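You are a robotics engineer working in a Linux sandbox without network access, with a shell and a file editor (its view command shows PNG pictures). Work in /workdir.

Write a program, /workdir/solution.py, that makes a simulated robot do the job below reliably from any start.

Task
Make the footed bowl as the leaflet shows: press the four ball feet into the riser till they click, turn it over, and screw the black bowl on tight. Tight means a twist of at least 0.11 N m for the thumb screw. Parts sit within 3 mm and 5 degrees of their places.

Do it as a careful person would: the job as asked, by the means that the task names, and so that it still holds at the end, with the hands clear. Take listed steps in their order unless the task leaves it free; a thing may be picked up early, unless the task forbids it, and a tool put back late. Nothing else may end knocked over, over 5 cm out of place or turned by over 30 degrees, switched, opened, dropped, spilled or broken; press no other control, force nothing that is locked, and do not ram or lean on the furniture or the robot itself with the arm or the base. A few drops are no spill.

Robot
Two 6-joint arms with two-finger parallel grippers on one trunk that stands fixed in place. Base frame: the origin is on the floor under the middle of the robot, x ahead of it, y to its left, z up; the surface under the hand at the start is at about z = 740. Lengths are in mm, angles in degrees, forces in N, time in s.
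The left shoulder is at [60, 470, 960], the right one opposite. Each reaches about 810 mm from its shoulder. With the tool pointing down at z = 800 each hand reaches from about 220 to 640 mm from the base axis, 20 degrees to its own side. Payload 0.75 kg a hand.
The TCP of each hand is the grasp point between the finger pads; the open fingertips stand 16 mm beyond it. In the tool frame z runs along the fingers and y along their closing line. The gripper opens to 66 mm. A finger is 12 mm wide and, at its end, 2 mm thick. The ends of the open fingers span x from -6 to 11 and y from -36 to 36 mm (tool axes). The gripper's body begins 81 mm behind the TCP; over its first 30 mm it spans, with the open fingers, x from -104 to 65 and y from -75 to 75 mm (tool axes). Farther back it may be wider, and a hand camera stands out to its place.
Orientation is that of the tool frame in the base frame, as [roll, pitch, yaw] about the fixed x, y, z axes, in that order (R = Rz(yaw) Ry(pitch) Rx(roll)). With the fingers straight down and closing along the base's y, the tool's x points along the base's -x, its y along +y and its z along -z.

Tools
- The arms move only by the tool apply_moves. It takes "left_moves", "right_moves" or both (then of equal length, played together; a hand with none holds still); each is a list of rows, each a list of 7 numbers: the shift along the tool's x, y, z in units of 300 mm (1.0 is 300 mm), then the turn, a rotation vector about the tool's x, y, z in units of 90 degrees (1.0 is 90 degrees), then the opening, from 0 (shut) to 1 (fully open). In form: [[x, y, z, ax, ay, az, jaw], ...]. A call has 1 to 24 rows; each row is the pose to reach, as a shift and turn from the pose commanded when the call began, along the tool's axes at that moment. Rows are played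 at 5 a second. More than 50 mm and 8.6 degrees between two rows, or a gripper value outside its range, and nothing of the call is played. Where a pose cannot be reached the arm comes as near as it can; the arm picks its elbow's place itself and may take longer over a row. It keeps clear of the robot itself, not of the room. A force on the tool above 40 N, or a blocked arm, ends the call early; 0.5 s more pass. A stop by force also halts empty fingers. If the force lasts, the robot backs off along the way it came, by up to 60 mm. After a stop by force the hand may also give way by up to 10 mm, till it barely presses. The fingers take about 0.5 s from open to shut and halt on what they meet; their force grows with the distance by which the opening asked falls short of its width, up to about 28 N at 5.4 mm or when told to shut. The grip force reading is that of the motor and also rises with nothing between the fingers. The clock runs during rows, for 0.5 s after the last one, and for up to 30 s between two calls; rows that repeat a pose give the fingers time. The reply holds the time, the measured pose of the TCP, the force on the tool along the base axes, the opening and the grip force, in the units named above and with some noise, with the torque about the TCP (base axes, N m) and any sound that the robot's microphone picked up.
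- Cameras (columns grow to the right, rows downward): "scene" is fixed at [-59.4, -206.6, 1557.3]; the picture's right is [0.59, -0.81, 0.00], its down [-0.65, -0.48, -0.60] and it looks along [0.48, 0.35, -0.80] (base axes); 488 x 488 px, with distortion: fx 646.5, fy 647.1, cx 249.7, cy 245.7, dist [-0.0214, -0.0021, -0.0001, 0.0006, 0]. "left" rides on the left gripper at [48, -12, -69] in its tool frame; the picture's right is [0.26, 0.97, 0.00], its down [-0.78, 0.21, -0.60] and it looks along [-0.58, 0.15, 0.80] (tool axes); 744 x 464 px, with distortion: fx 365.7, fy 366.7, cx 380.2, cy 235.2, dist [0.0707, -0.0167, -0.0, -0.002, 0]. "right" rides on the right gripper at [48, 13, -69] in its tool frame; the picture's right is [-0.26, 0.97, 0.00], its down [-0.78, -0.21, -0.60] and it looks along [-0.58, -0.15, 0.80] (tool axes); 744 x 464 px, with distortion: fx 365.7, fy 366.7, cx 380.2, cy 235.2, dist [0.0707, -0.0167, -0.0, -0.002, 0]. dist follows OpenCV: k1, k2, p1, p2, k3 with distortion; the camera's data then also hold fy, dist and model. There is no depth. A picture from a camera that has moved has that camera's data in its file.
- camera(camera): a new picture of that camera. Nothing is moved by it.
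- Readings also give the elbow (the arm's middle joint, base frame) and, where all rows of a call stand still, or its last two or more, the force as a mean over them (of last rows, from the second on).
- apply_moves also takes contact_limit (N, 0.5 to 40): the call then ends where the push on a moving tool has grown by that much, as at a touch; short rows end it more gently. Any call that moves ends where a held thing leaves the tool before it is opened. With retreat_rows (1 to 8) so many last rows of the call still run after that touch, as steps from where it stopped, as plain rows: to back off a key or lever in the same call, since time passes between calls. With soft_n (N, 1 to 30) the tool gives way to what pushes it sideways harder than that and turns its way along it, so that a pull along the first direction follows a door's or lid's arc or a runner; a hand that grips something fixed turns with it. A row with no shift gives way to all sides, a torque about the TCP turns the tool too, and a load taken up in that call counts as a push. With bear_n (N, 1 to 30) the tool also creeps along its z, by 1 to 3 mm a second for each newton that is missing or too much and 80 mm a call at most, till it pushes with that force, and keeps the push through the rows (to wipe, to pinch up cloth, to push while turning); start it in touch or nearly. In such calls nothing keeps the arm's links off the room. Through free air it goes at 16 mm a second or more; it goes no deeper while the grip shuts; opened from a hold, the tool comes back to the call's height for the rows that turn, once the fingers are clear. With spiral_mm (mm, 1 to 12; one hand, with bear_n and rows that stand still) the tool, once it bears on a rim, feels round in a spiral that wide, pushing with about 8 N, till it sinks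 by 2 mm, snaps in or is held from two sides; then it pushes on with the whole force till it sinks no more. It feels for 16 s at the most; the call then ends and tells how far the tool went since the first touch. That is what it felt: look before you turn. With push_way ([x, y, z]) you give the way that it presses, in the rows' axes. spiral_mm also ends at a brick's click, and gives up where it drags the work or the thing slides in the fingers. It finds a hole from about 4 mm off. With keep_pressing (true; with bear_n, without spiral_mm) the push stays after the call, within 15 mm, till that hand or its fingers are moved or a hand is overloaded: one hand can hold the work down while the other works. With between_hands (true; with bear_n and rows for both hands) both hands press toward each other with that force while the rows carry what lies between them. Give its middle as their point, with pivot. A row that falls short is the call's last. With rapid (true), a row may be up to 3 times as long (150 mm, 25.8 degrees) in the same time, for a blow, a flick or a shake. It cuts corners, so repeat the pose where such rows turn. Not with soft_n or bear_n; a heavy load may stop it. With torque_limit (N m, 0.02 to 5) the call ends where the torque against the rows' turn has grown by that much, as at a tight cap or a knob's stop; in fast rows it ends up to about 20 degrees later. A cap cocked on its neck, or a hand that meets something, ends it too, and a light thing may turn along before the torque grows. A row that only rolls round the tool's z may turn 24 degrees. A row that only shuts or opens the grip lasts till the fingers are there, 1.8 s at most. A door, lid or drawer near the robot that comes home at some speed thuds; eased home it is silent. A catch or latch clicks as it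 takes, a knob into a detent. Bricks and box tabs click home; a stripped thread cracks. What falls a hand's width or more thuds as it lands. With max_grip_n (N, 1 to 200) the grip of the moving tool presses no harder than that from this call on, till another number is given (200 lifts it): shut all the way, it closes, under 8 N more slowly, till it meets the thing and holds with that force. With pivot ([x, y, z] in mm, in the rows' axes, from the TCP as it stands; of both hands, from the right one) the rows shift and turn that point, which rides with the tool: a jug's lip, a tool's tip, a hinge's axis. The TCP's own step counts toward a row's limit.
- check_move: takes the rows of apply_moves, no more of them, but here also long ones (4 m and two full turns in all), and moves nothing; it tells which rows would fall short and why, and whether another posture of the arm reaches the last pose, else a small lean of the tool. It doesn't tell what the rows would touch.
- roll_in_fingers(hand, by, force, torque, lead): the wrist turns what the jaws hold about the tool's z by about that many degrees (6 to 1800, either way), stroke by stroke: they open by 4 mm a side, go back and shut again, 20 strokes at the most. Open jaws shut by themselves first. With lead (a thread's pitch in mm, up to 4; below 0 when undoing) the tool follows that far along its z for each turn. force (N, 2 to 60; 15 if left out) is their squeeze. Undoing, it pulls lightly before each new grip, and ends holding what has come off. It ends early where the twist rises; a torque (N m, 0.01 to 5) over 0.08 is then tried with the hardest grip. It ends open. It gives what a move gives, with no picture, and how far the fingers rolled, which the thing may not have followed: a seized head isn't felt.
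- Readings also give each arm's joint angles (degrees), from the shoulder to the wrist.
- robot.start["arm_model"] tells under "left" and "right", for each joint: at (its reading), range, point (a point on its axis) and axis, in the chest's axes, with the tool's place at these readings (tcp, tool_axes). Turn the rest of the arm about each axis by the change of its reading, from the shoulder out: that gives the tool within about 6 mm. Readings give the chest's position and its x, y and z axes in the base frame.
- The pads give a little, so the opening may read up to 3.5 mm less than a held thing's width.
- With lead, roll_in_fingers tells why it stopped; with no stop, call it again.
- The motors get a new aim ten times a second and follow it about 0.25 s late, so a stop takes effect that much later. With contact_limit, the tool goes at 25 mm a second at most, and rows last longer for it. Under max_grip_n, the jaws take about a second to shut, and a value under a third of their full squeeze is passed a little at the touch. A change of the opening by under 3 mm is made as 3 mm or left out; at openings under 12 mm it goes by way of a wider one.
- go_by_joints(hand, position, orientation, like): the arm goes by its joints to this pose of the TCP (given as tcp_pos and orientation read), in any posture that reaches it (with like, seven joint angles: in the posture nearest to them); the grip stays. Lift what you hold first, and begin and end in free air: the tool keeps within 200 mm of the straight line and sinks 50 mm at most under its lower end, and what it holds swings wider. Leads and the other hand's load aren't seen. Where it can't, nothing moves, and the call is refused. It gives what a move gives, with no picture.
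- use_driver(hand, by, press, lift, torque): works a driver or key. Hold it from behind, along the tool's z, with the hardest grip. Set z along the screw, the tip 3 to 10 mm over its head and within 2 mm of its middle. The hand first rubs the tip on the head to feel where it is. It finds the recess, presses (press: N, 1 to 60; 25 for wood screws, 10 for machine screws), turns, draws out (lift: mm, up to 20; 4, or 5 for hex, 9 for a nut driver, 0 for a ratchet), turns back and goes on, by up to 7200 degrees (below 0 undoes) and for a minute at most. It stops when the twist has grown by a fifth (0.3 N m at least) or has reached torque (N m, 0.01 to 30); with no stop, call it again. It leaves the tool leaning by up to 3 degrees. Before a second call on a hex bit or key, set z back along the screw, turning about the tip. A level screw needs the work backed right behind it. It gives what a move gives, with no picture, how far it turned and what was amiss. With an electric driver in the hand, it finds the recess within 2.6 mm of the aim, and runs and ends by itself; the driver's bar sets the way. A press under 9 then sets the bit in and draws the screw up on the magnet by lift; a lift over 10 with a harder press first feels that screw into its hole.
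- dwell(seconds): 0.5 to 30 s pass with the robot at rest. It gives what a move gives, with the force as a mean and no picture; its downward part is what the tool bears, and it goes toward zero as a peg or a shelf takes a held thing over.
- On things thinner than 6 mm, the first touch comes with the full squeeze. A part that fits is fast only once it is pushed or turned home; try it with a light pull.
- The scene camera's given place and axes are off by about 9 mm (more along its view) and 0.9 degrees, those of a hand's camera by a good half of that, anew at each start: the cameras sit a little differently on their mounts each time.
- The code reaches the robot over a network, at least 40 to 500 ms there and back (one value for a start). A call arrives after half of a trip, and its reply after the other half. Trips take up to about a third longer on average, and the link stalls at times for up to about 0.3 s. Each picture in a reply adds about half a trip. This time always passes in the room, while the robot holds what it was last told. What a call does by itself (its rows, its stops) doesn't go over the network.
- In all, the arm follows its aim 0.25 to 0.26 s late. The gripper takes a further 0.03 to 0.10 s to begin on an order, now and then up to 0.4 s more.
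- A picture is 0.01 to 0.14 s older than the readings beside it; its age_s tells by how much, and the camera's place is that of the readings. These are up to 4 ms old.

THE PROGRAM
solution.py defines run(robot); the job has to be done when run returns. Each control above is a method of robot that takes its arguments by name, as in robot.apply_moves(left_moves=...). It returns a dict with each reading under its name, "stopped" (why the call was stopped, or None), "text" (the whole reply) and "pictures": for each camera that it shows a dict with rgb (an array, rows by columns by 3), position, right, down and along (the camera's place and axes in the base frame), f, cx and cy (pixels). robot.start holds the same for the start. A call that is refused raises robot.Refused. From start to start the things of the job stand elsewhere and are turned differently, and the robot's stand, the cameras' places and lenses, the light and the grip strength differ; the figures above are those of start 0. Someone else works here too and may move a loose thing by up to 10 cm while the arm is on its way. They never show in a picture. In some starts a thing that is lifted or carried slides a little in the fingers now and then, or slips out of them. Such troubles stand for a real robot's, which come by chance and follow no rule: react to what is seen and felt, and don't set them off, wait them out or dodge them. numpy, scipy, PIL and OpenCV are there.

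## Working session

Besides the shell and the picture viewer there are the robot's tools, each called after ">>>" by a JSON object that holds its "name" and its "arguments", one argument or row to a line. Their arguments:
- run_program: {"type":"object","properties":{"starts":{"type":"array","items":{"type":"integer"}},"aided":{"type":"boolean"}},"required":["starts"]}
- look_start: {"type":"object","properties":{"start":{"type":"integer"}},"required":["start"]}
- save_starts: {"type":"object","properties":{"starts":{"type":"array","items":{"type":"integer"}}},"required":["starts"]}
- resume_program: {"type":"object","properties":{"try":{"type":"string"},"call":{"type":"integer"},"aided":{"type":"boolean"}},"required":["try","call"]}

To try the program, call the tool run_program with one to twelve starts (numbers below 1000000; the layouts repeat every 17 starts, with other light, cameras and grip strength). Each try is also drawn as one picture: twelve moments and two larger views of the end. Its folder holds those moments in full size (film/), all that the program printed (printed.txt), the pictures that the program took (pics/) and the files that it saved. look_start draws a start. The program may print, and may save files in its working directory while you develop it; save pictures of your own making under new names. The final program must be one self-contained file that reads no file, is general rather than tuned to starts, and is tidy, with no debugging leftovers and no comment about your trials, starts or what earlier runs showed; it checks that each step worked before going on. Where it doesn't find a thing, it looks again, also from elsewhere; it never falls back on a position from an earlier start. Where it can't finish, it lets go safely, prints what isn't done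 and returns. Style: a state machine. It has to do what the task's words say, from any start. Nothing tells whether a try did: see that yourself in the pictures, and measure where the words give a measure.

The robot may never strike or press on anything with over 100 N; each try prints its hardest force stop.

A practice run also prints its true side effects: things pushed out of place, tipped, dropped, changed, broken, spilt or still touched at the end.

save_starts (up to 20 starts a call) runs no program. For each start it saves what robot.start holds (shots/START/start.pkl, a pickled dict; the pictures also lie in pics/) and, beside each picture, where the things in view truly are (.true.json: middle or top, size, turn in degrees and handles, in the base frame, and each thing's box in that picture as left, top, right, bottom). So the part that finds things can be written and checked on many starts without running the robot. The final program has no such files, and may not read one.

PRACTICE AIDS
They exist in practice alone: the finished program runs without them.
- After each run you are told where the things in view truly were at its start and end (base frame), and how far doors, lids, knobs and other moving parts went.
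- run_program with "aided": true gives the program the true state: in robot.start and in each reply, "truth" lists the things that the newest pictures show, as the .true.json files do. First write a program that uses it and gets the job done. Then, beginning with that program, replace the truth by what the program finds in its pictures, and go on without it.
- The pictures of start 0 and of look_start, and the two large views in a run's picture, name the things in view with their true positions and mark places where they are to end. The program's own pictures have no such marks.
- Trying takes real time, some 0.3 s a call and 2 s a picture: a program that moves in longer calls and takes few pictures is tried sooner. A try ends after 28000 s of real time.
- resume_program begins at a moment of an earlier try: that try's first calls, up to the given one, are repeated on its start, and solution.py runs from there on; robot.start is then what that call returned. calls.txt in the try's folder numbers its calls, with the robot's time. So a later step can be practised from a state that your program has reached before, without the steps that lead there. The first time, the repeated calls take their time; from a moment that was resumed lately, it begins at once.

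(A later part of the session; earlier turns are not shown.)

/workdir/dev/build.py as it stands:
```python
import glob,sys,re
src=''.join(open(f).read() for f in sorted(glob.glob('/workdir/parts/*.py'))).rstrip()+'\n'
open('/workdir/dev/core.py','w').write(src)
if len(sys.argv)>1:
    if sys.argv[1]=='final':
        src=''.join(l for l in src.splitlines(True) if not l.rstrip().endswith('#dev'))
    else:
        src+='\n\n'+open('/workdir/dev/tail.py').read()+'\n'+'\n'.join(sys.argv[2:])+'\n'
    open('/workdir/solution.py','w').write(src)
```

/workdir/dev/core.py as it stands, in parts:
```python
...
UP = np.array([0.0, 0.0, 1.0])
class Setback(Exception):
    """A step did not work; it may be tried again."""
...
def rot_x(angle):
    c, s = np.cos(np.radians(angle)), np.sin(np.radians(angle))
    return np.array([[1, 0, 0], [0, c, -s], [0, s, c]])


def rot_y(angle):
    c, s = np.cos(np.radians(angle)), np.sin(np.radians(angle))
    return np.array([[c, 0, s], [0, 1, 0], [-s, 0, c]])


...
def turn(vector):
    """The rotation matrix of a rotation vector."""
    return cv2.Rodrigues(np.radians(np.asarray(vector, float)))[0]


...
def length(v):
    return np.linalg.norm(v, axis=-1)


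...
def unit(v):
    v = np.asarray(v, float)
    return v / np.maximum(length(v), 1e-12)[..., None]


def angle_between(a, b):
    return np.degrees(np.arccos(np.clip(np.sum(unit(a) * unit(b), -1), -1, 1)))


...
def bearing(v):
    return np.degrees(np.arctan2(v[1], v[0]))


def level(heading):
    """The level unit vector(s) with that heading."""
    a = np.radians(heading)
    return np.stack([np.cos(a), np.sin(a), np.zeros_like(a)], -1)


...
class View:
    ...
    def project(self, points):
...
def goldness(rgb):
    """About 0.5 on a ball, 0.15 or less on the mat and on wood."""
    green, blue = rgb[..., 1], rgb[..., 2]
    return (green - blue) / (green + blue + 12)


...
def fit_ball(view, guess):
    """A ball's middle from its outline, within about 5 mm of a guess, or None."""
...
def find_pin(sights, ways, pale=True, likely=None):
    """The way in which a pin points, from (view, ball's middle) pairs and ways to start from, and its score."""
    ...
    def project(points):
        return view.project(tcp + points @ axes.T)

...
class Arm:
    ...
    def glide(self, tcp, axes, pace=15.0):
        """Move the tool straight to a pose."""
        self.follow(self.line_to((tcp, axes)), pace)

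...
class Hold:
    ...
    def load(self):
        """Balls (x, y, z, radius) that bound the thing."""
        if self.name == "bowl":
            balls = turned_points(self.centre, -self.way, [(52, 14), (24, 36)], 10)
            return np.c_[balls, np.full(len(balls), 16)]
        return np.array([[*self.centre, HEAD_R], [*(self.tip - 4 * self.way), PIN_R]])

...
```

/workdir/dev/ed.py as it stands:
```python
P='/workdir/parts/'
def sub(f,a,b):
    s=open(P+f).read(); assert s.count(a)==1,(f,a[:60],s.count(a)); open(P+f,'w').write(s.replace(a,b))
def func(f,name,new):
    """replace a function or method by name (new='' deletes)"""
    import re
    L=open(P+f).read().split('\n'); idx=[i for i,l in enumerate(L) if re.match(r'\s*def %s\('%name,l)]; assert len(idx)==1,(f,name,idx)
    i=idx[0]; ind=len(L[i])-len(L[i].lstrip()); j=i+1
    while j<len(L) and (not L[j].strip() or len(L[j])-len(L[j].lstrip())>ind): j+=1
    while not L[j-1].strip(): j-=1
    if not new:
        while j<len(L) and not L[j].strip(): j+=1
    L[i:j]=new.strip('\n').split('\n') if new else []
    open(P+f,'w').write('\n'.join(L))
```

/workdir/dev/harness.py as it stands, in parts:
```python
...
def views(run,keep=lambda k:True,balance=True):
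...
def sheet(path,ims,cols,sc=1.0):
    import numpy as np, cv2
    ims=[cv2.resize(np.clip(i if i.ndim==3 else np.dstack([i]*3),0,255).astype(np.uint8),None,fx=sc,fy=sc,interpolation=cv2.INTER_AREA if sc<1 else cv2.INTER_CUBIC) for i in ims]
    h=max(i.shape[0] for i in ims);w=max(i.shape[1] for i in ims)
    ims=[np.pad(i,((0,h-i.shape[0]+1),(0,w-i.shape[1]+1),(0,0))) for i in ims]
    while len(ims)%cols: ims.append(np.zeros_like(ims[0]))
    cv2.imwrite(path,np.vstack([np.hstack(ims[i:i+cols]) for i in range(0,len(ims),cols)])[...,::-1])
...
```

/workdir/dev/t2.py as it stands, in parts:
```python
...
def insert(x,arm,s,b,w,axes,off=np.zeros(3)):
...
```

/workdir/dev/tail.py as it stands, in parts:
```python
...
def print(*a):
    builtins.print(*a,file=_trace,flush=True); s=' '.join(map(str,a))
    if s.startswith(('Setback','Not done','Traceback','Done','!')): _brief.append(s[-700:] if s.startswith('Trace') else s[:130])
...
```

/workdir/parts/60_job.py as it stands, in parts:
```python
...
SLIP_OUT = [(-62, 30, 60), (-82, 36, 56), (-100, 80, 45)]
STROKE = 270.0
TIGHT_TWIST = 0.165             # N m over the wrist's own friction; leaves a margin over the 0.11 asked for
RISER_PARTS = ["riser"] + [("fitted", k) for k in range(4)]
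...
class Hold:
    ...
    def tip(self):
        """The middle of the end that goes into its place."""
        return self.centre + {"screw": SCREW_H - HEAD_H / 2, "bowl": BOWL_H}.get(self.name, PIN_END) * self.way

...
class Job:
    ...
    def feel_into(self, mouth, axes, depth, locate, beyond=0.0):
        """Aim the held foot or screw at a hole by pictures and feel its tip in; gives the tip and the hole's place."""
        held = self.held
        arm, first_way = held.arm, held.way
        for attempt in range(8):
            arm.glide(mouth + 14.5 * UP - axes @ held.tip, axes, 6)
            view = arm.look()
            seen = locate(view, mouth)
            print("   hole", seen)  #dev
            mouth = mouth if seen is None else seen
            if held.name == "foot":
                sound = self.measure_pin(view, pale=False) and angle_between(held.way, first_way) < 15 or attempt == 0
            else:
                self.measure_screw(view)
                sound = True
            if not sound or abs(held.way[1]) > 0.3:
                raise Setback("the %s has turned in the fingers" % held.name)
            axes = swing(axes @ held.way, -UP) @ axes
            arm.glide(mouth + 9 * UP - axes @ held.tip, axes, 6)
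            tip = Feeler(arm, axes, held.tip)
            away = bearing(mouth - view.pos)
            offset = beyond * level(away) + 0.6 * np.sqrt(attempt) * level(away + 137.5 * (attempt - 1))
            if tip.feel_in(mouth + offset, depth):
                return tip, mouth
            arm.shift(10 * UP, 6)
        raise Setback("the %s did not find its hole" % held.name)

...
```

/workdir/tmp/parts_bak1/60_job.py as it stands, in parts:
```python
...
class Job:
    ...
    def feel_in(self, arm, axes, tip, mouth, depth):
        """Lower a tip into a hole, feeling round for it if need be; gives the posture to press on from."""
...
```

View /workdir/tmp/a.png

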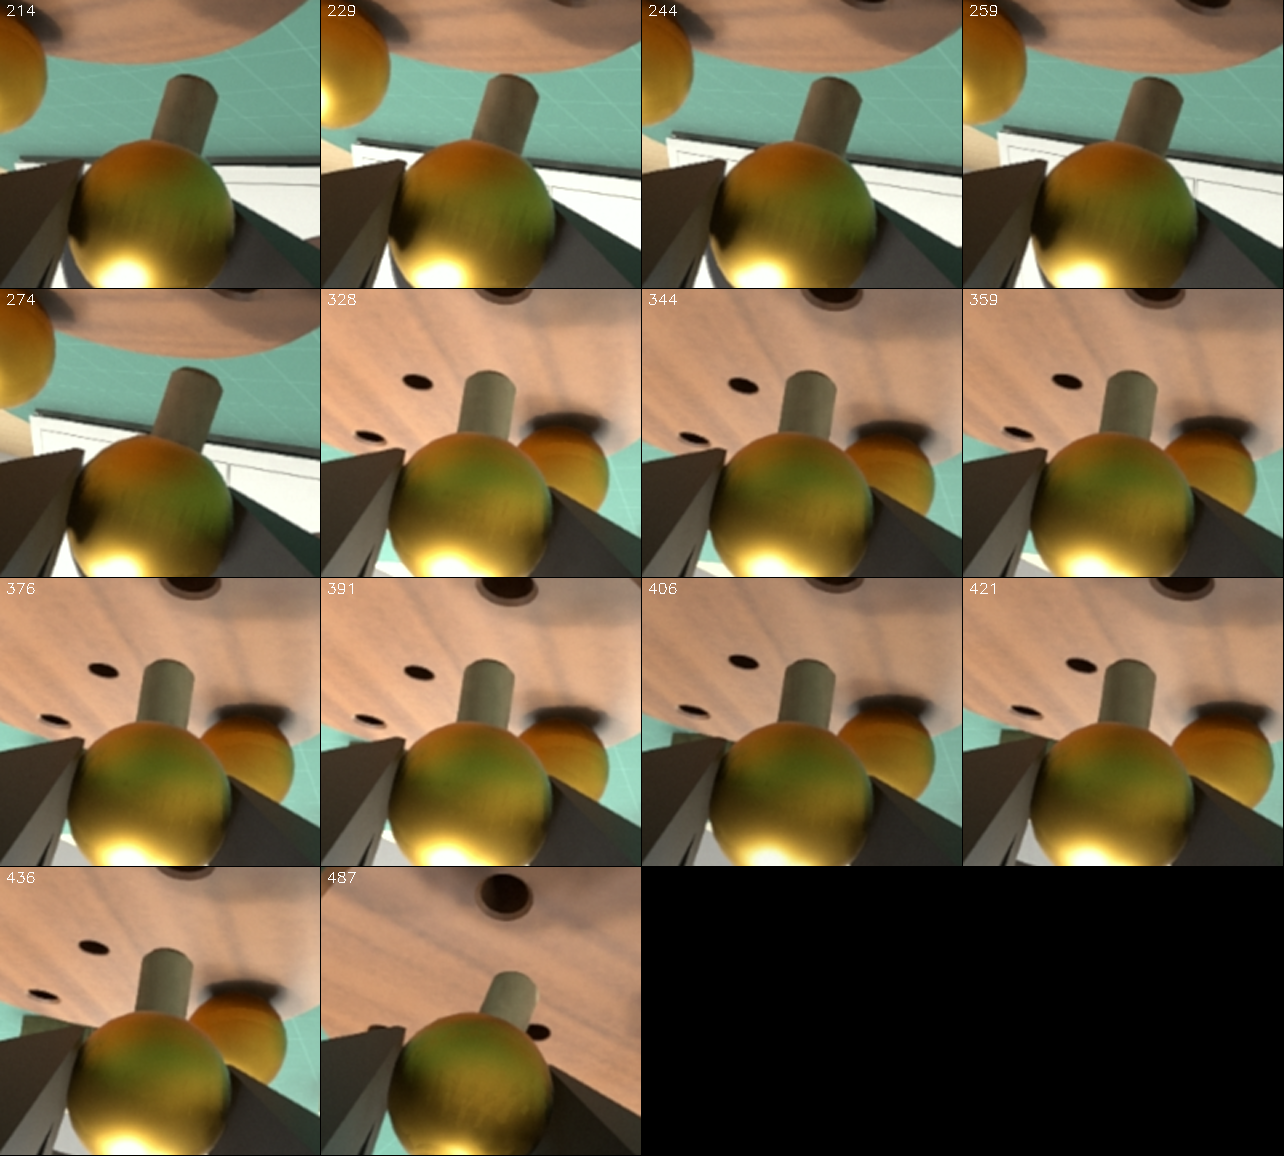

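```bash
cd /workdir && python3 dev/build.py dev 'RESUME="050_start82/324_FIT_FOOT"' 'STOP="CHECK_RISER"' '
def PATCH(job):
    old=Feeler.circle
    def circle(s,middle,step):
        old(s,middle,step)
        if step in (0,4):
            v=s.arm.look(); T=job.robot.truth; p=s.place()
            f=min((t for t in T if t["name"]=="ball foot"),key=lambda t:-t["centre"][2]); r=[t for t in T if t["name"]=="round riser"]
            print("   .",step,"tip",p,"aim",middle,"cam",v.pos,"foot",f["centre"],f["tilt"],f["yaw"],"riser",[(t["centre"],t["yaw"]) for t in r],"other",[t["centre"] for t in T if t["name"]=="ball foot" and 770<t["centre"][2]<776])
    Feeler.circle=circle
    old2=Job.recover
    def rec(j): raise Halt
    Job.recover=rec
'; sed -n 1,60p parts/32_riser.py
```

```text
# --------------------------------------------------------------------- riser

def redness(rgb):
    red, green = rgb[..., 0], rgb[..., 1]
    return (red - green) / (red + green + 20)


def level_grid(middle, reach, step):
    """Points of a level square grid round a point."""
    steps = np.arange(-reach, reach + step / 2, step)
    return middle + np.stack(np.meshgrid(steps, steps, [0.0]), -1).reshape(-1, 3)


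def drum_outline(view, top, radius, height, count, axis=UP):
    """The outline of a cylinder with the middle of its top face at `top`, and its outward normals."""
    spokes = ring(axis, count)
    points = top[..., None, :] + radius * spokes
    wall = np.sum((view.pos - points) * spokes, -1) > 0
    return points - height * wall[..., None] * axis, spokes


def find_drum(views, places, likeness, radius, height, margin, axis=UP):
    """The one of these places for the top of a cylinder that suits the pictures best, and its score."""
    total, seen = np.zeros((len(places), 36)), np.zeros((len(places), 36))
    for view in views:
        image = likeness(view.soft)
        points, spokes = drum_outline(view, places, radius, height, 36, axis)
        inner, outer = view.project(points - margin * spokes), view.project(points + margin * spokes)
        shown = view.shows(inner) & view.shows(outer) & (length(points - view.pos) < 450)
        total += (sample(image, inner) - sample(image, outer)) * shown
        seen += shown
    scores = (total / np.maximum(seen, 1)).mean(1)
    return places[scores.argmax()], scores.max()


def find_riser(views, places):
    return find_drum(views, places, lambda rgb: np.clip(redness(rgb), -0.06, 0.06) / 0.12, RISER_R, RISER_H, 5)


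def hole_edges(view, middle, radius, reach, count=16):
    """Where a dark hole's rim shows on the level face through `middle`, and which of these points are sound."""
    spokes = ring(UP, count)
    rim = view.project(middle + radius * spokes)
    normals = unit(view.project(middle + (radius + 0.1) * spokes) - rim)
    grey = np.sqrt(view.light[..., 0])
    edges, size = seek_edges(grey, rim, normals, reach * view.pixels_per_mm(middle) + 1)
    face = sample(grey, view.project(middle + (radius + 2.5) * spokes))
    return view.on_level(edges, middle[2]), view.shows(edges, 4) & (size > 0.03 * face)


def fit_hole(view, guess, radius):
    """The middle of a dark hole in a level face, within 3 mm of a guess, or None."""
    middle = guess
    for reach in (2.5, 1.2):
        edges, sound = hole_edges(view, middle, radius, reach, 24)
        if sound.sum() < 13:
            return None
        fit = least_squares(lambda s: np.r_[span(edges[sound], middle + s) - radius - s[2], s[2]],
                            np.zeros(3), loss="cauchy", f_scale=0.2)
```

>>> {"name": "resume_program", "arguments": {
  "try": "050_start82",
  "call": 324,
  "aided": true
}}

```text
start 82: the program ran to its end; ended at 684 s after 56 calls; force stops 0; side effects: ball foot is still touched; picture: runs/054_start82/film.png
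truly, at the start (base frame, mm): round riser middle [413.0, 269.0, 758.0], turned -91.0 degrees; black bowl middle [431.0, 497.0, 774.0], turned 131.0 degrees; ball foot middle [298.0, 182.0, 760.0], turned -86.0 degrees; ball foot middle [518.0, -129.0, 750.0], turned 98.0 degrees; ball foot middle [535.0, 23.0, 760.0], turned 6.0 degrees; ball foot middle [424.0, 130.0, 760.0], turned -72.0 degrees; thumb screw middle [461.0, 78.0, 770.0], turned -91.0 degrees; beige diamond middle [360.0, -717.0, 748.0], turned -94.0 degrees; beige diamond middle [435.0, -717.0, 748.0], turned -68.0 degrees; black diamond middle [510.0, -717.0, 757.0], turned -106.0 degrees; bowl project board middle [503.0, 268.0, 752.0], turned -91.0 degrees; bowl leaflet middle [677.0, 266.0, 882.0], turned -91.0 degrees; teal t-shirt middle [478.0, -339.0, 772.0], its own corners (two of the hem, then the upper outer ends) [[453.0, -366.0, 741.0], [463.0, -307.0, 741.0], [448.0, -248.0, 741.0], [522.0, -383.0, 741.0]], the middle of its top edge [493.0, -315.0, 801.0], 19% lying open
truly, at the end (base frame, mm): round riser middle [417.0, 265.0, 758.0], turned -94.0 degrees; black bowl middle [431.0, 497.0, 774.0], turned 131.0 degrees; ball foot middle [443.0, 291.0, 799.0], turned 40.0 degrees; ball foot middle [518.0, -129.0, 750.0], turned 98.0 degrees; ball foot middle [535.0, 22.0, 760.0], turned 7.0 degrees; ball foot middle [442.0, 237.0, 773.0], turned -137.0 degrees; thumb screw middle [461.0, 78.0, 770.0], turned -91.0 degrees; bowl project board middle [503.0, 268.0, 752.0], turned -91.0 degrees; bowl leaflet middle [677.0, 266.0, 882.0], turned -91.0 degrees; teal t-shirt middle [478.0, -339.0, 772.0], its own corners (two of the hem, then the upper outer ends) [[453.0, -366.0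, 741.0], [463.0, -307.0, 741.0], [448.0, -248.0, 741.0], [522.0, -383.0, 741.0]], the middle of its top edge [493.0, -315.0, 801.0], 19% lying open; beige diamond middle [360.0, -717.0, 748.0], turned -94.0 degrees; beige diamond middle [435.0, -717.0, 748.0], turned -68.0 degrees; black diamond middle [510.0, -717.0, 757.0], turned -106.0 degrees
Setback in fit_foot: the foot has turned in the fingers
```

```bash
cd /workdir && cat runs/054_start82/trace.txt | cut -c1-250; sed -n 60,125p parts/32_riser.py; cat parts/30_things.py | sed -n 1,165p
```

```text
-- FIT_FOOT #324 t0
   socket [441.4 276.4 767. ] gap 13.8 cost 0.2
   hole [441.5 276.4 767. ]
   . 0 tip [441.1 275.1 766.2] aim [440.8 274.9 767. ] cam [476.9 353.5 813.8] foot [444.0, 291.0, 783.0] 1 39.0 riser [([416.0, 267.0, 758.0], -93.0)] other [[442.0, 239.0, 773.0]]
   . 4 tip [441.6 275.2 765.6] aim [440.8 274.9 767. ] cam [476.7 353.8 812.9] foot [445.0, 291.0, 783.0] 1 40.0 riser [([416.0, 266.0, 758.0], -93.0)] other [[441.0, 238.0, 773.0]]
   not in [ 2.1  0.1 -1.3]
   hole [441.9 275.5 767. ]
   in hand [ 3.6 -0.3  9.3] [ 2.9 -0.1 10.6] alpha 48.5 side -0.9 score 2.0
   . 0 tip [440.5 273.2 767.2] aim [441.  273.5 767. ] cam [477.7 351.8 811.3] foot [444.0, 289.0, 784.0] 1 39.0 riser [([417.0, 266.0, 758.0], -94.0)] other [[442.0, 238.0, 773.0]]
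   . 4 tip [440.9 273.2 767.2] aim [441.  273.5 767. ] cam [477.5 352.1 811.5] foot [444.0, 288.0, 784.0] 1 40.0 riser [([417.0, 266.0, 758.0], -94.0)] other [[442.0, 238.0, 773.0]]
   not in [-0.1 -0.3  0.2]
   hole [441.9 275.4 767. ]
   in hand [ 3.6 -0.3  9.3] [ 2.8 -0.1 10.8] alpha 49.3 side -0.9 score 2.1
   . 0 tip [443.5 274.5 766.6] aim [442.  274.3 767. ] cam [480.  353.4 810. ] foot [446.0, 290.0, 783.0] 2 39.0 riser [([417.0, 266.0, 758.0], -94.0)] other [[442.0, 237.0, 773.0]]
   . 4 tip [443.7 274.7 766.1] aim [442.  274.3 767. ] cam [479.9 354.6 808.4] foot [447.0, 290.0, 783.0] 2 40.0 riser [([417.0, 265.0, 758.0], -94.0)] other [[442.0, 237.0, 773.0]]
   not in [ 1.7  0.5 -0.9]
   hole [442.3 274.  767. ]
Setback in fit_foot: the foot has turned in the fingers
-- RECOVER #380 t683
peak 154 MB
                            np.zeros(3), loss="cauchy", f_scale=0.2)
        middle = at_height(middle + fit.x, guess[2])
    return middle if np.sum(np.abs(fit.fun) < 0.5) >= 12 and abs(fit.x[2]) < 0.9 else None


def find_hole(view, guess, radius, slack):
    """The middle of a dark hole in a level face, within `slack` mm of a guess, or None."""
    places, grey = level_grid(guess, slack, 0.7), np.log(view.soft[..., 0] + 10)
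    inner, outer = (sample(grey, view.project(places[:, None] + (radius + by) * ring(UP, 12))) for by in (-1.5, 1.8))
    scores = np.percentile(outer - inner, 30, axis=1)
    return fit_hole(view, places[scores.argmax()], radius) if scores.max() > 0.1 else None


def socket_places(top, heading):
    return top[..., None, :] + SOCKET_RING * level(heading + np.arange(4) * 90.0)


def fit_riser(view, guess, slack=12.0):
    """The middle of the riser's top face from its outline, or None."""
    top, score = find_riser([view], level_grid(guess, slack, 3.0))
    if score < 0.25:
        return None
    for reach in (5.0, 2.0):
        points, spokes = drum_outline(view, top, RISER_R, RISER_H, 72)
        points[:, 2] += np.where(points[:, 2] < top[2], RISER_CHAMFER, -RISER_CHAMFER)
        outline = view.project(points)
        way = unit(view.project(points + np.cross(UP, spokes)) - outline)
        normals = np.c_[-way[:, 1], way[:, 0]]
        normals *= np.sign(np.sum(normals * (view.project(points + spokes) - outline), 1))[:, None]
        edges, size = seek_edges(view.light[..., 1] - view.light[..., 0], outline, normals,
                                 reach * view.pixels_per_mm(top) + 1)
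        usable = view.shows(edges, 4) & (size > 1.0)
        if usable.sum() < 24:
            return None
        fit = least_squares(lambda s: np.sum((view.project(points + [*s, 0]) - edges) * normals, 1)[usable],
                            np.zeros(2), loss="cauchy", f_scale=0.7)
        top = top + [*fit.x, 0]
    return top if np.sum(np.abs(fit.fun) < 1.5) >= 24 else None


def find_insert(view, guess, slack):
    """The middle of the standing riser's top face from the dark hole of its insert, or None."""
    hole = find_hole(view, guess - INSERT_DEPTH * UP, INSERT_R, slack)
    return None if hole is None else hole + INSERT_DEPTH * UP


def balls_on(view, top):
    """The middles of the balls that lie or sit on the riser's upper face."""
    spots = [(view.on_level(pixel, top[2] + BALL_R), radius) for pixel, radius in gold_spots(view)]
    return [ball for ball, radius in spots if span(ball, top) < RISER_R and radius > 9 * view.pixels_per_mm(ball)]


def socket_heading(view, top):
    """The heading from the riser's middle to a socket, from the holes and the balls on its face, or None."""
    headings = np.arange(0, 90, 0.5)
    middles = socket_places(top, headings[:, None])[:, :, None]

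    def contrast(image, centres, spokes, radii):
        inner, outer = (view.project(centres + radius * spokes) for radius in radii)
        return ((sample(image, inner) - sample(image, outer)) * view.shows(outer)).mean(2)

    holes = -contrast(np.log(view.soft[..., 0] + 10), middles, ring(UP, 12), (3.0, 6.5))
    balls = 3 * contrast(goldness(view.soft), middles + SEATED * UP, ring(top - view.pos, 12), (10.5, 14.0))
    scores = ndimage.gaussian_filter1d(np.clip(np.maximum(holes, balls), 0, 1.2).sum(1), 2, mode="wrap")
    return headings[scores.argmax()] if scores.max() > 1.0 else None


# ---------------------------------------------------------------------- feet

def goldness(rgb):
    """About 0.5 on a ball, 0.15 or less on the mat and on wood."""
    green, blue = rgb[..., 1], rgb[..., 2]
    return (green - blue) / (green + blue + 12)


def tint(rgb):
    """How far a colour is from the pale one of a pin: near 0 on it, 0.4 on the mat or a ball."""
    red, green = rgb[..., 0], rgb[..., 1]
    return np.abs(goldness(rgb)) + 2 * np.maximum(green - red, 0) / (green + red + 12) + 0.4 * np.exp(-red / 45)


def gold_spots(view):
    """The middle pixels and radii of the round golden patches in a picture; a glint or a pin may notch them."""
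    gold = ((goldness(view.soft) > 0.3) & (view.soft[..., 1] > 30) & ~view.fingers).astype(np.uint8)
    for outline in cv2.findContours(gold, cv2.RETR_EXTERNAL, cv2.CHAIN_APPROX_SIMPLE)[0]:
        hull = cv2.convexHull(outline)
        roundish = cv2.contourArea(hull) > 1.9 * cv2.minEnclosingCircle(hull)[1] ** 2
        cv2.fillPoly(gold, [hull if roundish else outline], 1)
    depth = cv2.distanceTransform(gold, cv2.DIST_L2, 5)
    spots = []
    while depth.max() > 5 and len(spots) < 30:
        row, col = np.unravel_index(depth.argmax(), depth.shape)
        spots.append((np.array([col, row], float), float(depth[row, col])))
        cv2.circle(depth, (int(col), int(row)), int(1.7 * spots[-1][1]), 0, -1)
    return spots


def ball_outline(view, centre):
    ray, sine = unit(centre - view.pos), BALL_R / length(centre - view.pos)
    spokes = unit(np.cross(ray, ring(view.axes[:, 2], 48)))
    return view.project(centre + BALL_R * (np.sqrt(1 - sine ** 2) * spokes - sine * ray))


def fit_ball(view, guess):
    """A ball's middle from its outline, within about 5 mm of a guess, or None."""
    gold = goldness(view.soft)
    outline, scale = ball_outline(view, guess), view.pixels_per_mm(guess)
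    normals = unit(outline - outline.mean(0))
    steps = np.arange(-5 * scale, 5 * scale + 1, max(scale / 2, 1))
    shifts = np.stack(np.meshgrid(steps, steps), -1).reshape(-1, 1, 2)
    rim = max(1.5 * scale, 2) * normals
    drop = np.clip(sample(gold, outline + shifts - rim) - sample(gold, outline + shifts + rim), -0.2, 0.25)
    pixel = view.project(guess) + shifts[drop.mean(1).argmax(), 0]
    centre, best = view.pos + view.rays(pixel) * length(guess - view.pos), None
    stages = (-gold, 2.5 * scale + 2, 0.015), (-gold, scale + 2, 0.015), (view.light[..., 2], 2.5, 0.7)
    for image, reach, least in stages:
        edges, size = seek_edges(image, ball_outline(view, centre), normals, reach)
        usable = view.shows(edges + 2 * normals) & (size > least)
        usable &= sample(gold, edges - rim) > sample(gold, edges + rim) + 0.08
        if usable.sum() < 16:
            break
        fit = least_squares(lambda s: np.sum((ball_outline(view, centre + s) - edges) * normals, 1)[usable],
                            np.zeros(3), loss="cauchy", f_scale=0.5)
        centre = centre + fit.x
        agree = normals[usable][np.abs(fit.fun) < max(0.3 * scale, 1.0)]
        if len(agree) >= 16 and length(agree.mean(0)) < 0.65:
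            best = centre
    return best


def has_ball(view, centre):
    return bool(np.median(goldness(sample(view.soft, view.project(centre + 8 * ring(centre - view.pos, 16))))) > 0.3)


def pin_scores(view, centre, ways, edge, pale):
    """How well the picture shows a pin, pale or in shade, along each way, judged `edge` pixels off its outline."""
    ray = unit(centre + 17 * ways - view.pos)
    side = unit(np.cross(ways, ray))
    tilt = np.cross(side, ways)
    tilt *= -np.sign(np.sum(ways * ray, 1) * np.sum(tilt * ray, 1))[:, None]
    points, normals = [], []
    for s in (-1, 1):
        for reach in (13.5, 15.5, 17.5, 19.5):
            points.append(reach * ways + s * PIN_R * side)
            normals.append(s * side)
    for a in np.radians([45, 75, 105, 135]):
        points.append((PIN_END - 0.3) * ways + (PIN_R - 0.4) * (np.cos(a) * side + np.sin(a) * tilt))
        normal = unit(np.cross(np.cos(a) * tilt - np.sin(a) * side, ray))
        normals.append(normal * np.sign(np.sum(normal * ways, 1))[:, None])
    points, normals = centre + np.stack(points, 1), np.stack(normals, 1)
    step = normals * edge / view.pixels_per_mm(centre)
    inner, outer = view.project(points - step), view.project(points + step)
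    pin, around = sample(view.soft, inner), sample(view.soft, outer)
    if pale:
        contrast = np.log1p(np.maximum(tint(around) - tint(pin), 0) / 0.02) * np.clip((0.3 - tint(pin)) / 0.15, 0, 1)
    else:
        contrast = np.log1p(length(np.log((around + 10) / (pin + 10))) / 0.1) * (pin[..., 0] > 0.9 * pin[..., 1])
    sight = unit(points - view.pos)
    hidden = ((length(np.cross(sight, centre - view.pos)) < BALL_R + 0.3) & (np.sum((points - centre) * sight, -1) > 0)
              | ~view.shows(inner))
    parts = np.where(hidden, 0.15, contrast).reshape(len(ways), 3, 4).mean(2)
    return np.sqrt(parts).mean(1) ** 2


def find_pin(sights, ways, pale=True, likely=None):
    """The way in which a pin points, from (view, ball's middle) pairs and ways to start from, and its score."""
    for edge, spread in ((None, 7.0), (1.8, 2.5), (1.3, 0.8), (1.3, 0.0)):
        scores = np.mean([np.sqrt(pin_scores(view, centre, ways, edge or max(view.pixels_per_mm(centre), 2), pale))
                          for view, centre in sights], 0) ** 2
        if likely is not None:
            scores /= 1 + (angle_between(ways, likely) / 12) ** 2
        best = ways[scores.argmax()]
        steps = np.radians(spread) * np.linspace(-1.5, 1.5, 11)[:, None]
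        u, v = across(best)
        ways = unit(best + (steps * u)[:, None] + steps * v).reshape(-1, 3)
    return best, scores.max()


def resting_ways(tilts):
    """Ways all round in which a pin can point, at these angles from straight down."""
    return np.array([np.sin(np.radians(tilt)) * level(heading) - np.cos(np.radians(tilt)) * UP
                     for tilt in tilts for heading in np.arange(0, 360, 6.0)])


def find_resting_pin(sights):
    """The way in which a loose foot's pin points; one that seems upright but faint is a glint on the ball."""
    way, score = find_pin(sights, resting_ways((66, 81, 92, 110, 125, 140, 155, 168, 179)))
    if score < 1.0 and angle_between(way, UP) < 30:
        way, _ = find_pin(sights, resting_ways((66, 81, 92, 110, 125)))
    return way


def shows_pin(view, centre):
    """Whether a pale pin sticks out sideways from a ball on the riser."""
    ways = resting_ways((66, 81, 92, 110))
    points = centre + np.array([15.5, 17.5, 19.5])[:, None, None] * ways
    side, blue = unit(np.cross(ways, centre - view.pos)), np.log(view.soft[..., 2] + 10)
    strips = sample(blue, view.project(points + np.array([-6.5, -2, 2, 6.5])[:, None, None, None] * side))
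    beside_ball = length(np.cross(unit(points - view.pos), centre - view.pos)) > BALL_R + 1
    return bool(((strips[1:3].min(0) - strips[::3].max(0)) * beside_ball).min(0).max() > 0.2)


def gold_things(views, room, known=()):
    """The middles of the golden things besides the known ones; their heights tell feet from the screw."""
    golds = [goldness(view.soft) for view in views]

    def votes(point):
        cast = []
        for view, gold in zip(views, golds):
            spokes = ring(point - view.pos, 12)
            inner, outer = view.project(point + 8 * spokes), view.project(point + 19 * spokes)
            if view.shows(inner).all() and length(point - view.pos) < 480 and not room.hides(view.pos, point):
                cast.append((view.pos, np.clip(sample(gold, inner) - sample(gold, outer), -0.1, 0.25).mean() - 0.1))
        return cast

    def support(guess):
        point, cast = guess
        return sum(vote for eye, vote in cast
                   if all(length(np.cross(unit(point - eye), other - eye)) > 18 for other in found))

    found, guesses = list(known), []
    for view in views:
        for pixel, radius in gold_spots(view):
            for z in (room.floor(view.on_level(pixel, MAT_Z + BALL_R)) + BALL_R, SCREW_TOP - HEAD_H / 2):
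                point = view.on_level(pixel, z)
                if 6 < radius / view.pixels_per_mm(point) < 19 and room.within_work(point):
                    guesses.append((point, votes(point)))
    while guesses and support(best := max(guesses, key=support)) > 0.06:
        found.append(best[0])
    return found[len(known):]
```

```bash
cd /workdir && grep -n "SOCKET_BEYOND\|^SOCKET_R\|^SEATED" parts/*.py; cat > tmp/s1.py <<'E'
import sys,glob,re; sys.path.insert(0,'/workdir/dev')
import numpy as np, core
from core import *
from harness import load
np.set_printoptions(precision=1,suppress=True,linewidth=200)
num=lambda s:np.array([float(x) for x in re.findall(r'-?\d+\.?\d*',s)])
rows=[]
for d in sorted(glob.glob('runs/047_*')+glob.glob('runs/050_*')):
    run=d[5:]
    cams=[k['v']['pos'] for n,k,r in load(run) if n=='note:view' and k['tag']=='feel_into<fit_foot']
    st=None; i=-1; att=0; hole=None
    for l in open(d+'/trace.txt'):
        if l.startswith('--'): st=l.split()[1]; att=0; seq=[]
        if st!='FIT_FOOT': continue
        if l.startswith('   socket'): hole=num(l)[:3]
        if l.startswith('   hole'):
            i+=1
            if 'None' not in l: hole=num(l)
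        if l.startswith('   in hand'): alpha=float(l.split('alpha')[1].split()[0]); x=num(l)
        if l.startswith(('   not in','   in after')):
            v=num(l)[-3:]; away=level(bearing(hole-cams[i])); side=np.cross(UP,away)
            off=1.7*away+0.6*np.sqrt(att)*level(bearing(away)+137.5*(att-1)); ok='in after' in l
            if not ok: v=v+off*1
            else: v=v+off
            rows.append((run[9:],att,ok,int(num(l)[0]) if ok else -1,round(v@away,1),round(v@side,1),round(v[2],1),alpha,round(cams[i][2]-767),round(x[5]-x[2],1))); att+=1
import collections
for r in rows:
    if not r[2] or r[1]>0: print(*r)
A=np.array([r[1:] for r in rows],float)
f=A[A[:,0]==0]
for lo,hi in((30,42),(42,48),(48,62)):
    g=f[(f[:,6]>=lo)&(f[:,6]<hi)]; print(lo,hi,len(g),'first-try rate',g[:,1].mean(),'along',g[g[:,1]>0,3].mean(),g[g[:,1]>0,3].std())
E
python3 tmp/s1.py
```

```text
parts/10_base.py:31:SOCKET_RING = 38.0
parts/10_base.py:32:SOCKET_R = 4.4
parts/10_base.py:33:SOCKET_BEYOND = 1.6             # seen aslant, a chamfered socket lies this far beyond its dark patch
parts/10_base.py:35:SEATED = 11.0                   # from the riser's face to the middle of a fitted ball
parts/60_job.py:524:                                     SOCKET_BEYOND)Traceback (most recent call last):
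  File "/workdir/tmp/s1.py", line 10, in <module>
    cams=[k['v']['pos'] for n,k,r in load(run) if n=='note:view' and k['tag']=='feel_into<fit_foot']
                                     ~~~~^^^^^
  File "/workdir/dev/harness.py", line 21, in load
    with open(f'/workdir/runs/{run}/log.pkl','rb') as f:
         ~~~~^^^^^^^^^^^^^^^^^^^^^^^^^^^^^^^^^^^^^
FileNotFoundError: [Errno 2] No such file or directory: '/workdir/runs/047_start68/log.pkl'
```

```bash
cd /workdir && ls runs/0[45]*/log.pkl | tr '\n' ' '; df -h /workdir | tail -1; sed -i "s/glob.glob('runs\/047_\*')+glob.glob('runs\/050_\*')/sum((glob.glob('runs\/%s_*'%a) for a in sys.argv[1:]),[])/" tmp/s1.py; python3 tmp/s1.py 050
```

```text
runs/040_start39/log.pkl runs/041_start27/log.pkl runs/042_start24/log.pkl runs/043_start16/log.pkl runs/045_start56/log.pkl runs/045_start60/log.pkl runs/046_start64/log.pkl runs/048_start72/log.pkl runs/050_start78/log.pkl runs/050_start79/log.pkl runs/050_start80/log.pkl runs/050_start81/log.pkl runs/050_start82/log.pkl runs/050_start83/log.pkl runs/050_start84/log.pkl runs/050_start85/log.pkl runs/050_start86/log.pkl runs/050_start87/log.pkl runs/051_start81/log.pkl runs/052_start81/log.pkl runs/053_start81/log.pkl runs/054_start82/log.pkl /dev/vda        252G   30G   52G  37% /
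79 0 False -1 1.9 0.1 -1.0 52.7 54 0.8
79 1 False -1 3.3 0.6 0.2 52.5 50 0.6
79 2 False -1 1.5 1.5 -1.0 54.3 50 0.5
79 3 False -1 2.1 -0.8 0.7 55.0 47 0.5
79 4 False -1 3.8 1.4 0.8 55.5 47 0.7
79 5 True 1 0.6 0.5 -8.9 55.6 45 0.6
81 0 False -1 2.7 1.3 -1.0 43.1 59 -0.6
81 1 False -1 2.6 1.9 -4.4 44.0 58 -0.6
81 2 True 2 1.8 2.8 -9.7 45.1 57 -0.4
82 0 False -1 0.8 2.9 -5.1 38.7 72 -0.5
82 0 False -1 2.7 0.3 -0.1 58.1 50 0.5
82 1 False -1 3.3 0.8 -0.5 59.1 46 0.4
82 2 False -1 1.6 1.8 0.1 59.8 43 0.8
82 3 False -1 5.1 -1.1 -0.6 60.4 42 0.8
82 0 False -1 0.7 0.8 -1.3 46.2 63 -0.4
82 1 False -1 2.3 0.0 -0.2 47.3 61 -0.1
82 2 False -1 1.5 1.1 -0.8 48.1 61 0.7
82 3 False -1 0.9 1.7 -0.5 48.8 58 0.7
82 4 False -1 2.2 1.3 0.2 49.4 56 1.0
82 5 False -1 2.0 0.8 0.1 50.4 56 1.4
82 6 False -1 3.2 0.3 0.0 50.5 53 2.0
85 0 False -1 2.1 0.2 0.3 56.5 42 0.0
85 1 False -1 3.2 0.7 0.8 56.4 41 0.0
85 2 True 0 1.7 0.6 -10.0 49.8 41 -2.2
86 0 False -1 1.6 -2.9 -0.8 38.1 70 -4.7
86 1 False -1 3.4 -2.3 -1.1 37.6 73 -4.7
86 2 False -1 1.4 -0.9 -0.7 37.6 73 -4.7
86 3 False -1 2.7 -2.7 -0.6 38.3 73 -4.7
86 4 False -1 2.5 -0.3 -0.7 39.3 71 -4.7
86 5 False -1 1.0 -0.8 -0.7 39.7 70 -4.6
86 6 True 0 3.0 -1.5 -8.3 42.9 70 -4.7
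87 0 False -1 3.1 1.2 -0.5 41.6 69 0.3
87 1 False -1 2.8 -0.3 0.4 41.6 67 -0.3
30 42 24 first-try rate 0.875 along 1.8619047619047617 0.733858809877259
42 48 10 first-try rate 0.8 along 2.5 0.5894913061275799
48 62 10 first-try rate 0.7 along 2.0857142857142854 0.43892261416392053
```

```bash
cd /workdir && cat > tmp/e2.py <<'E'
import sys; sys.path.insert(0,'/workdir/dev')
from ed import *
F='60_job.py'
sub(F,'''        for attempt in range(8):
            arm.glide(mouth + 14.5''','''        for attempt, (along, aside) in enumerate(HOLE_SEARCH):
            arm.glide(mouth + 14.5''')
sub(F,'''            offset = beyond * level(away) + 0.6 * np.sqrt(attempt) * level(away + 137.5 * (attempt - 1))
            if tip.feel_in(mouth + offset, depth):''','''            if tip.feel_in(mouth + (beyond + along) * level(away) + aside * level(away + 90), depth):''')
sub(F,'''raise Setback("the %s has turned in the fingers" % held.name)''','''raise Setback("the %s is not seen to sit well in the fingers" % held.name)''')
sub(F,'''STROKE = 270.0
''','''
# Where to feel for a hole, one try after another: along the camera's line of sight and across it.
HOLE_SEARCH = [(0, 0), (-1.6, 0), (-0.6, 1.3), (-0.6, -1.3), (-2.8, 0), (1.3, 0), (-1.6, 0), (0, 0)]
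STROKE = 270.0
''')
E
python3 tmp/e2.py && python3 dev/build.py dev 'RESUME="050_start82/324_FIT_FOOT"' 'STOP="CHECK_RISER"' && python3 dev/lint.py; ls runs/050_start79/*FIT* runs/050_start86/*FIT*; grep -n "FIT_FOOT\|not in" runs/050_start79/trace.txt runs/050_start86/trace.txt | cut -c1-80
```

```text
unused []
long []
2667 lines
runs/050_start79/082_FIT_FOOT.state
runs/050_start79/145_FIT_FOOT.state
runs/050_start79/217_FIT_FOOT.state
runs/050_start79/294_FIT_FOOT.state
runs/050_start86/078_FIT_FOOT.state
runs/050_start86/142_FIT_FOOT.state
runs/050_start86/205_FIT_FOOT.state
runs/050_start86/276_FIT_FOOT.state
runs/050_start79/trace.txt:22:-- FIT_FOOT #82 t168
runs/050_start79/trace.txt:42:-- FIT_FOOT #145 t278
runs/050_start79/trace.txt:63:-- FIT_FOOT #217 t411
runs/050_start79/trace.txt:83:-- FIT_FOOT #294 t545
runs/050_start79/trace.txt:87:   not in [ 0.1 -0.2 -1. ]
runs/050_start79/trace.txt:90:   not in [ 0.7 -1.   0.2]
runs/050_start79/trace.txt:93:   not in [ 1.  -0.4 -1. ]
runs/050_start79/trace.txt:96:   not in [ 0.3 -0.3  0.7]
runs/050_start79/trace.txt:99:   not in [ 0.5 -1.3  0.8]
runs/050_start86/trace.txt:25:-- FIT_FOOT #78 t171
runs/050_start86/trace.txt:44:-- FIT_FOOT #142 t277
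runs/050_start86/trace.txt:63:-- FIT_FOOT #205 t376
runs/050_start86/trace.txt:86:-- FIT_FOOT #276 t488
runs/050_start86/trace.txt:90:   not in [ 0.3 -2.9 -0.8]
runs/050_start86/trace.txt:93:   not in [ 1.4 -2.1 -1.1]
runs/050_start86/trace.txt:96:   not in [ 0.5 -1.4 -0.7]
runs/050_start86/trace.txt:99:   not in [ 1.1 -1.5 -0.6]
runs/050_start86/trace.txt:102:   not in [ 0.2 -1.2 -0.7]
runs/050_start86/trace.txt:105:   not in [ 0.7 -0.5 -0.7]
```

>>> {"name": "resume_program", "arguments": {
  "try": "050_start82",
  "call": 324
}}

```text
start 82: the program ran to its end; ended at 706 s after 49 calls; force stops 0; side effects: none; picture: runs/055_start82/film.png
truly, at the start (base frame, mm): round riser middle [413.0, 269.0, 758.0], turned -91.0 degrees; black bowl middle [431.0, 497.0, 774.0], turned 131.0 degrees; ball foot middle [298.0, 182.0, 760.0], turned -86.0 degrees; ball foot middle [518.0, -129.0, 750.0], turned 98.0 degrees; ball foot middle [535.0, 23.0, 760.0], turned 6.0 degrees; ball foot middle [424.0, 130.0, 760.0], turned -72.0 degrees; thumb screw middle [461.0, 78.0, 770.0], turned -91.0 degrees; beige diamond middle [360.0, -717.0, 748.0], turned -94.0 degrees; beige diamond middle [435.0, -717.0, 748.0], turned -68.0 degrees; black diamond middle [510.0, -717.0, 757.0], turned -106.0 degrees; bowl project board middle [503.0, 268.0, 752.0], turned -91.0 degrees; bowl leaflet middle [677.0, 266.0, 882.0], turned -91.0 degrees; teal t-shirt middle [478.0, -339.0, 772.0], its own corners (two of the hem, then the upper outer ends) [[453.0, -366.0, 741.0], [463.0, -307.0, 741.0], [448.0, -248.0, 741.0], [522.0, -383.0, 741.0]], the middle of its top edge [493.0, -315.0, 801.0], 19% lying open
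truly, at the end (base frame, mm): round riser middle [417.0, 267.0, 758.0], turned -93.0 degrees; black bowl middle [431.0, 497.0, 774.0], turned 131.0 degrees; ball foot middle [435.0, 370.0, 760.0], turned 5.0 degrees; ball foot middle [518.0, -129.0, 750.0], turned 98.0 degrees; ball foot middle [535.0, 23.0, 760.0], turned 7.0 degrees; ball foot middle [442.0, 239.0, 773.0], turned -136.0 degrees; thumb screw middle [461.0, 78.0, 770.0], turned -91.0 degrees; teal t-shirt middle [478.0, -339.0, 772.0], its own corners (two of the hem, then the upper outer ends) [[453.0, -366.0, 741.0], [463.0, -307.0, 741.0], [448.0, -248.0, 741.0], [522.0, -383.0, 741.0]], the middle of its top edge [493.0, -315.0, 801.0], 19% lying open; bowl project board middle [503.0, 268.0, 752.0], turned -91.0 degrees; bowl leaflet middle [677.0, 266.0, 882.0], turned -91.0 degrees
Setback in fit_foot: the foot is not seen to sit well in the fingers
```

```bash
cd /workdir && head -14 runs/055_start82/trace.txt | cut -c1-150; cat > tmp/v2.py <<'E'
import sys; sys.path.insert(0,'/workdir/dev')
import numpy as np, cv2, core
from core import *
from harness import *
np.set_printoptions(precision=1,suppress=True,linewidth=200)
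ims=[]
for run,n in (('055_start82',None),('054_start82',None),('050_start82',(436,436)),('050_start87',(189,189)),('050_start82',(112,112))):
  vs=views(run,lambda k:k['tag'].startswith('feel_into') and (n is None or n[0]-1<=k['n']<=n[1]))
  v=vs[-1]
  tcp,ax=v.tool
  for c0 in ([3.6,-0.3,9.3],[4.7,0.3,8.5],[4,0,9]):
    b=fit_ball(v,tcp+ax@np.array(c0)); print(run,v.info['n'],c0,None if b is None else (b-tcp)@ax)
  c=v.project(tcp+ax@np.array([8,0,15.]))
  x,y=int(c[0]),int(c[1]); im=np.clip(v.rgb,0,255).astype(np.uint8)
  g=np.dstack([np.clip(goldness(v.soft)*400,0,255)]*3).astype(np.uint8); g[v.fingers,0]=200
  for i in (im,g): ims.append(cv2.resize(i[max(y-100,0):y+100,max(x-100,0):x+100],None,fx=1.5,fy=1.5,interpolation=cv2.INTER_CUBIC))
sheet('tmp/a.png',ims,4)
E
python3 tmp/v2.py
```

```text
-- FIT_FOOT #324 t0
   socket [441.4 276.4 767. ] gap 13.8 cost 0.2
   hole [441.5 276.4 767. ]
   not in [ 1.4  1.  -1.1]
   hole [441.8 276.3 767. ]
Setback in fit_foot: the foot is not seen to sit well in the fingers
-- RECOVER #343 t639
   lay at [430.  350.  761.1] cost 1.2 lean 28 tilt 74 heading 60
-- SURVEY #351 t658
left 6 views 6 on grid 4 unseen 0 5
right 4 views 2 on grid 4 unseen 0 34
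bowl [430. 480. 799.] 0.7777777777777778
riser [415. 250. 767.] 0.9771793444951375
gold [ 516.7 -139.8  752.1] [457.8  66.4 780. ] [427.9 349.2 761.1] [533.4   1.4 761.1]
055_start82 343 [3.6, -0.3, 9.3] None
055_start82 343 [4.7, 0.3, 8.5] None
055_start82 343 [4, 0, 9] None
054_start82 380 [3.6, -0.3, 9.3] None
054_start82 380 [4.7, 0.3, 8.5] None
054_start82 380 [4, 0, 9] None
050_start82 436 [3.6, -0.3, 9.3] None
050_start82 436 [4.7, 0.3, 8.5] None
050_start82 436 [4, 0, 9] None
050_start87 189 [3.6, -0.3, 9.3] [4.1 0.7 9.8]
050_start87 189 [4.7, 0.3, 8.5] None
050_start87 189 [4, 0, 9] [ 3.9  1.  10.3]
050_start82 112 [3.6, -0.3, 9.3] [ 5.1 -0.1  8.7]
050_start82 112 [4.7, 0.3, 8.5] [ 5.1 -0.1  8.7]
050_start82 112 [4, 0, 9] [ 5.1 -0.1  8.7]
```

View /workdir/tmp/a.png

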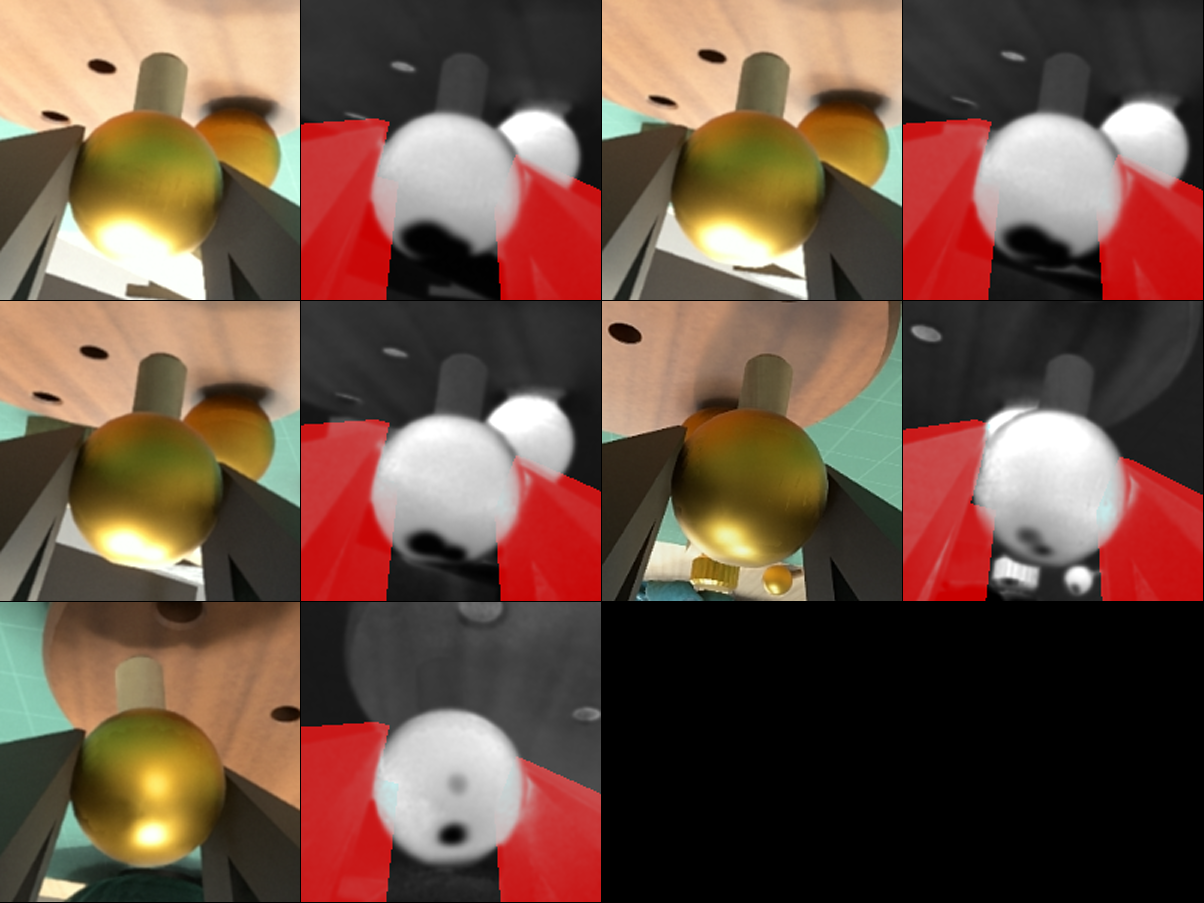

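```bash
cd /workdir && cat > tmp/s2.py <<'E'
import sys,glob; sys.path.insert(0,'/workdir/dev')
import numpy as np, cv2, core
from core import *
from harness import *
np.set_printoptions(precision=2,suppress=True,linewidth=200)
good=[];bad=[];nofit=[]
for d in sorted(glob.glob('runs/050_*')):
  for v in views(d[5:],lambda k:k['tag']=='feel_into<fit_foot'):
    tcp,ax=v.tool; b=fit_ball(v,tcp+ax@np.array([4,0,9.]))
    miss=b is None
    if miss: b=tcp+ax@np.array([4,0,9.])
    ways=np.array([ax@rot_x(s)@rot_y(l)@UP for l in range(15,75,3) for s in range(-21,22,3)])
    w,s=find_pin([(v,b)],ways,False,-UP); (nofit if miss else good).append(s)
    for sg in(-1,1):
        R=turn(55*sg*unit(b-v.pos))
        bad.append(find_pin([(v,b)],ways@R.T,False,R@-UP)[1])
print(np.sort(good)[:15],len(good)); print(np.sort(nofit)); print(np.sort(bad)[-25:],len(bad))
E
python3 tmp/s2.py
```

```text
[0.48 0.61 0.74 0.82 0.9  0.97 1.01 1.01 1.02 1.04 1.05 1.05 1.11 1.16 1.18] 71
[1.95 2.03]
[0.68 0.68 0.68 0.69 0.7  0.71 0.71 0.72 0.72 0.74 0.75 0.79 0.8  0.82 0.83 0.86 0.86 0.87 0.88 0.89 0.96 1.   1.04 1.06 1.1 ] 146
```

```bash
cd /workdir && cat > tmp/e3.py <<'E'
import sys; sys.path.insert(0,'/workdir/dev')
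from ed import *
F='60_job.py'
func(F,'measure_pin','''
    def measure_pin(self, view, pale=True):
        """See how the held foot's pin points; true if it can be fitted so."""
        held = self.held
        tcp, axes = view.tool
        guess = tcp + axes @ held.centre
        seen, least = fit_ball(view, guess), 0.5
        if seen is None:                        # the ball's outline is hidden, so the pin has to show clearly
            seen, least = guess, 1.2
        ways = np.array([axes @ rot_x(side) @ rot_y(lean) @ UP
                         for lean in range(15, 75, 3) for side in range(-21, 22, 3)])
        way, score = find_pin([(view, seen)], ways, pale, None if pale else axes @ held.way)
        held.centre = (view.pos + unit(seen - view.pos) * length(guess - view.pos) - tcp) @ axes
        if score > least:
            held.way = way @ axes
        print("   in hand", held.centre, (seen - tcp) @ axes, "alpha %.1f side %.1f score %.1f" % (angle_between(held.way, UP), np.degrees(np.arcsin(held.way[1])), score), least)  #dev
        return score > least and angle_between(held.way, UP) < 61 and abs(held.way[1]) < 0.2
''')
E
python3 tmp/e3.py && python3 dev/build.py dev 'RESUME="050_start82/324_FIT_FOOT"' 'STOP="CHECK_RISER"' && python3 dev/lint.py
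```

```text
unused []
long []
2668 lines
```

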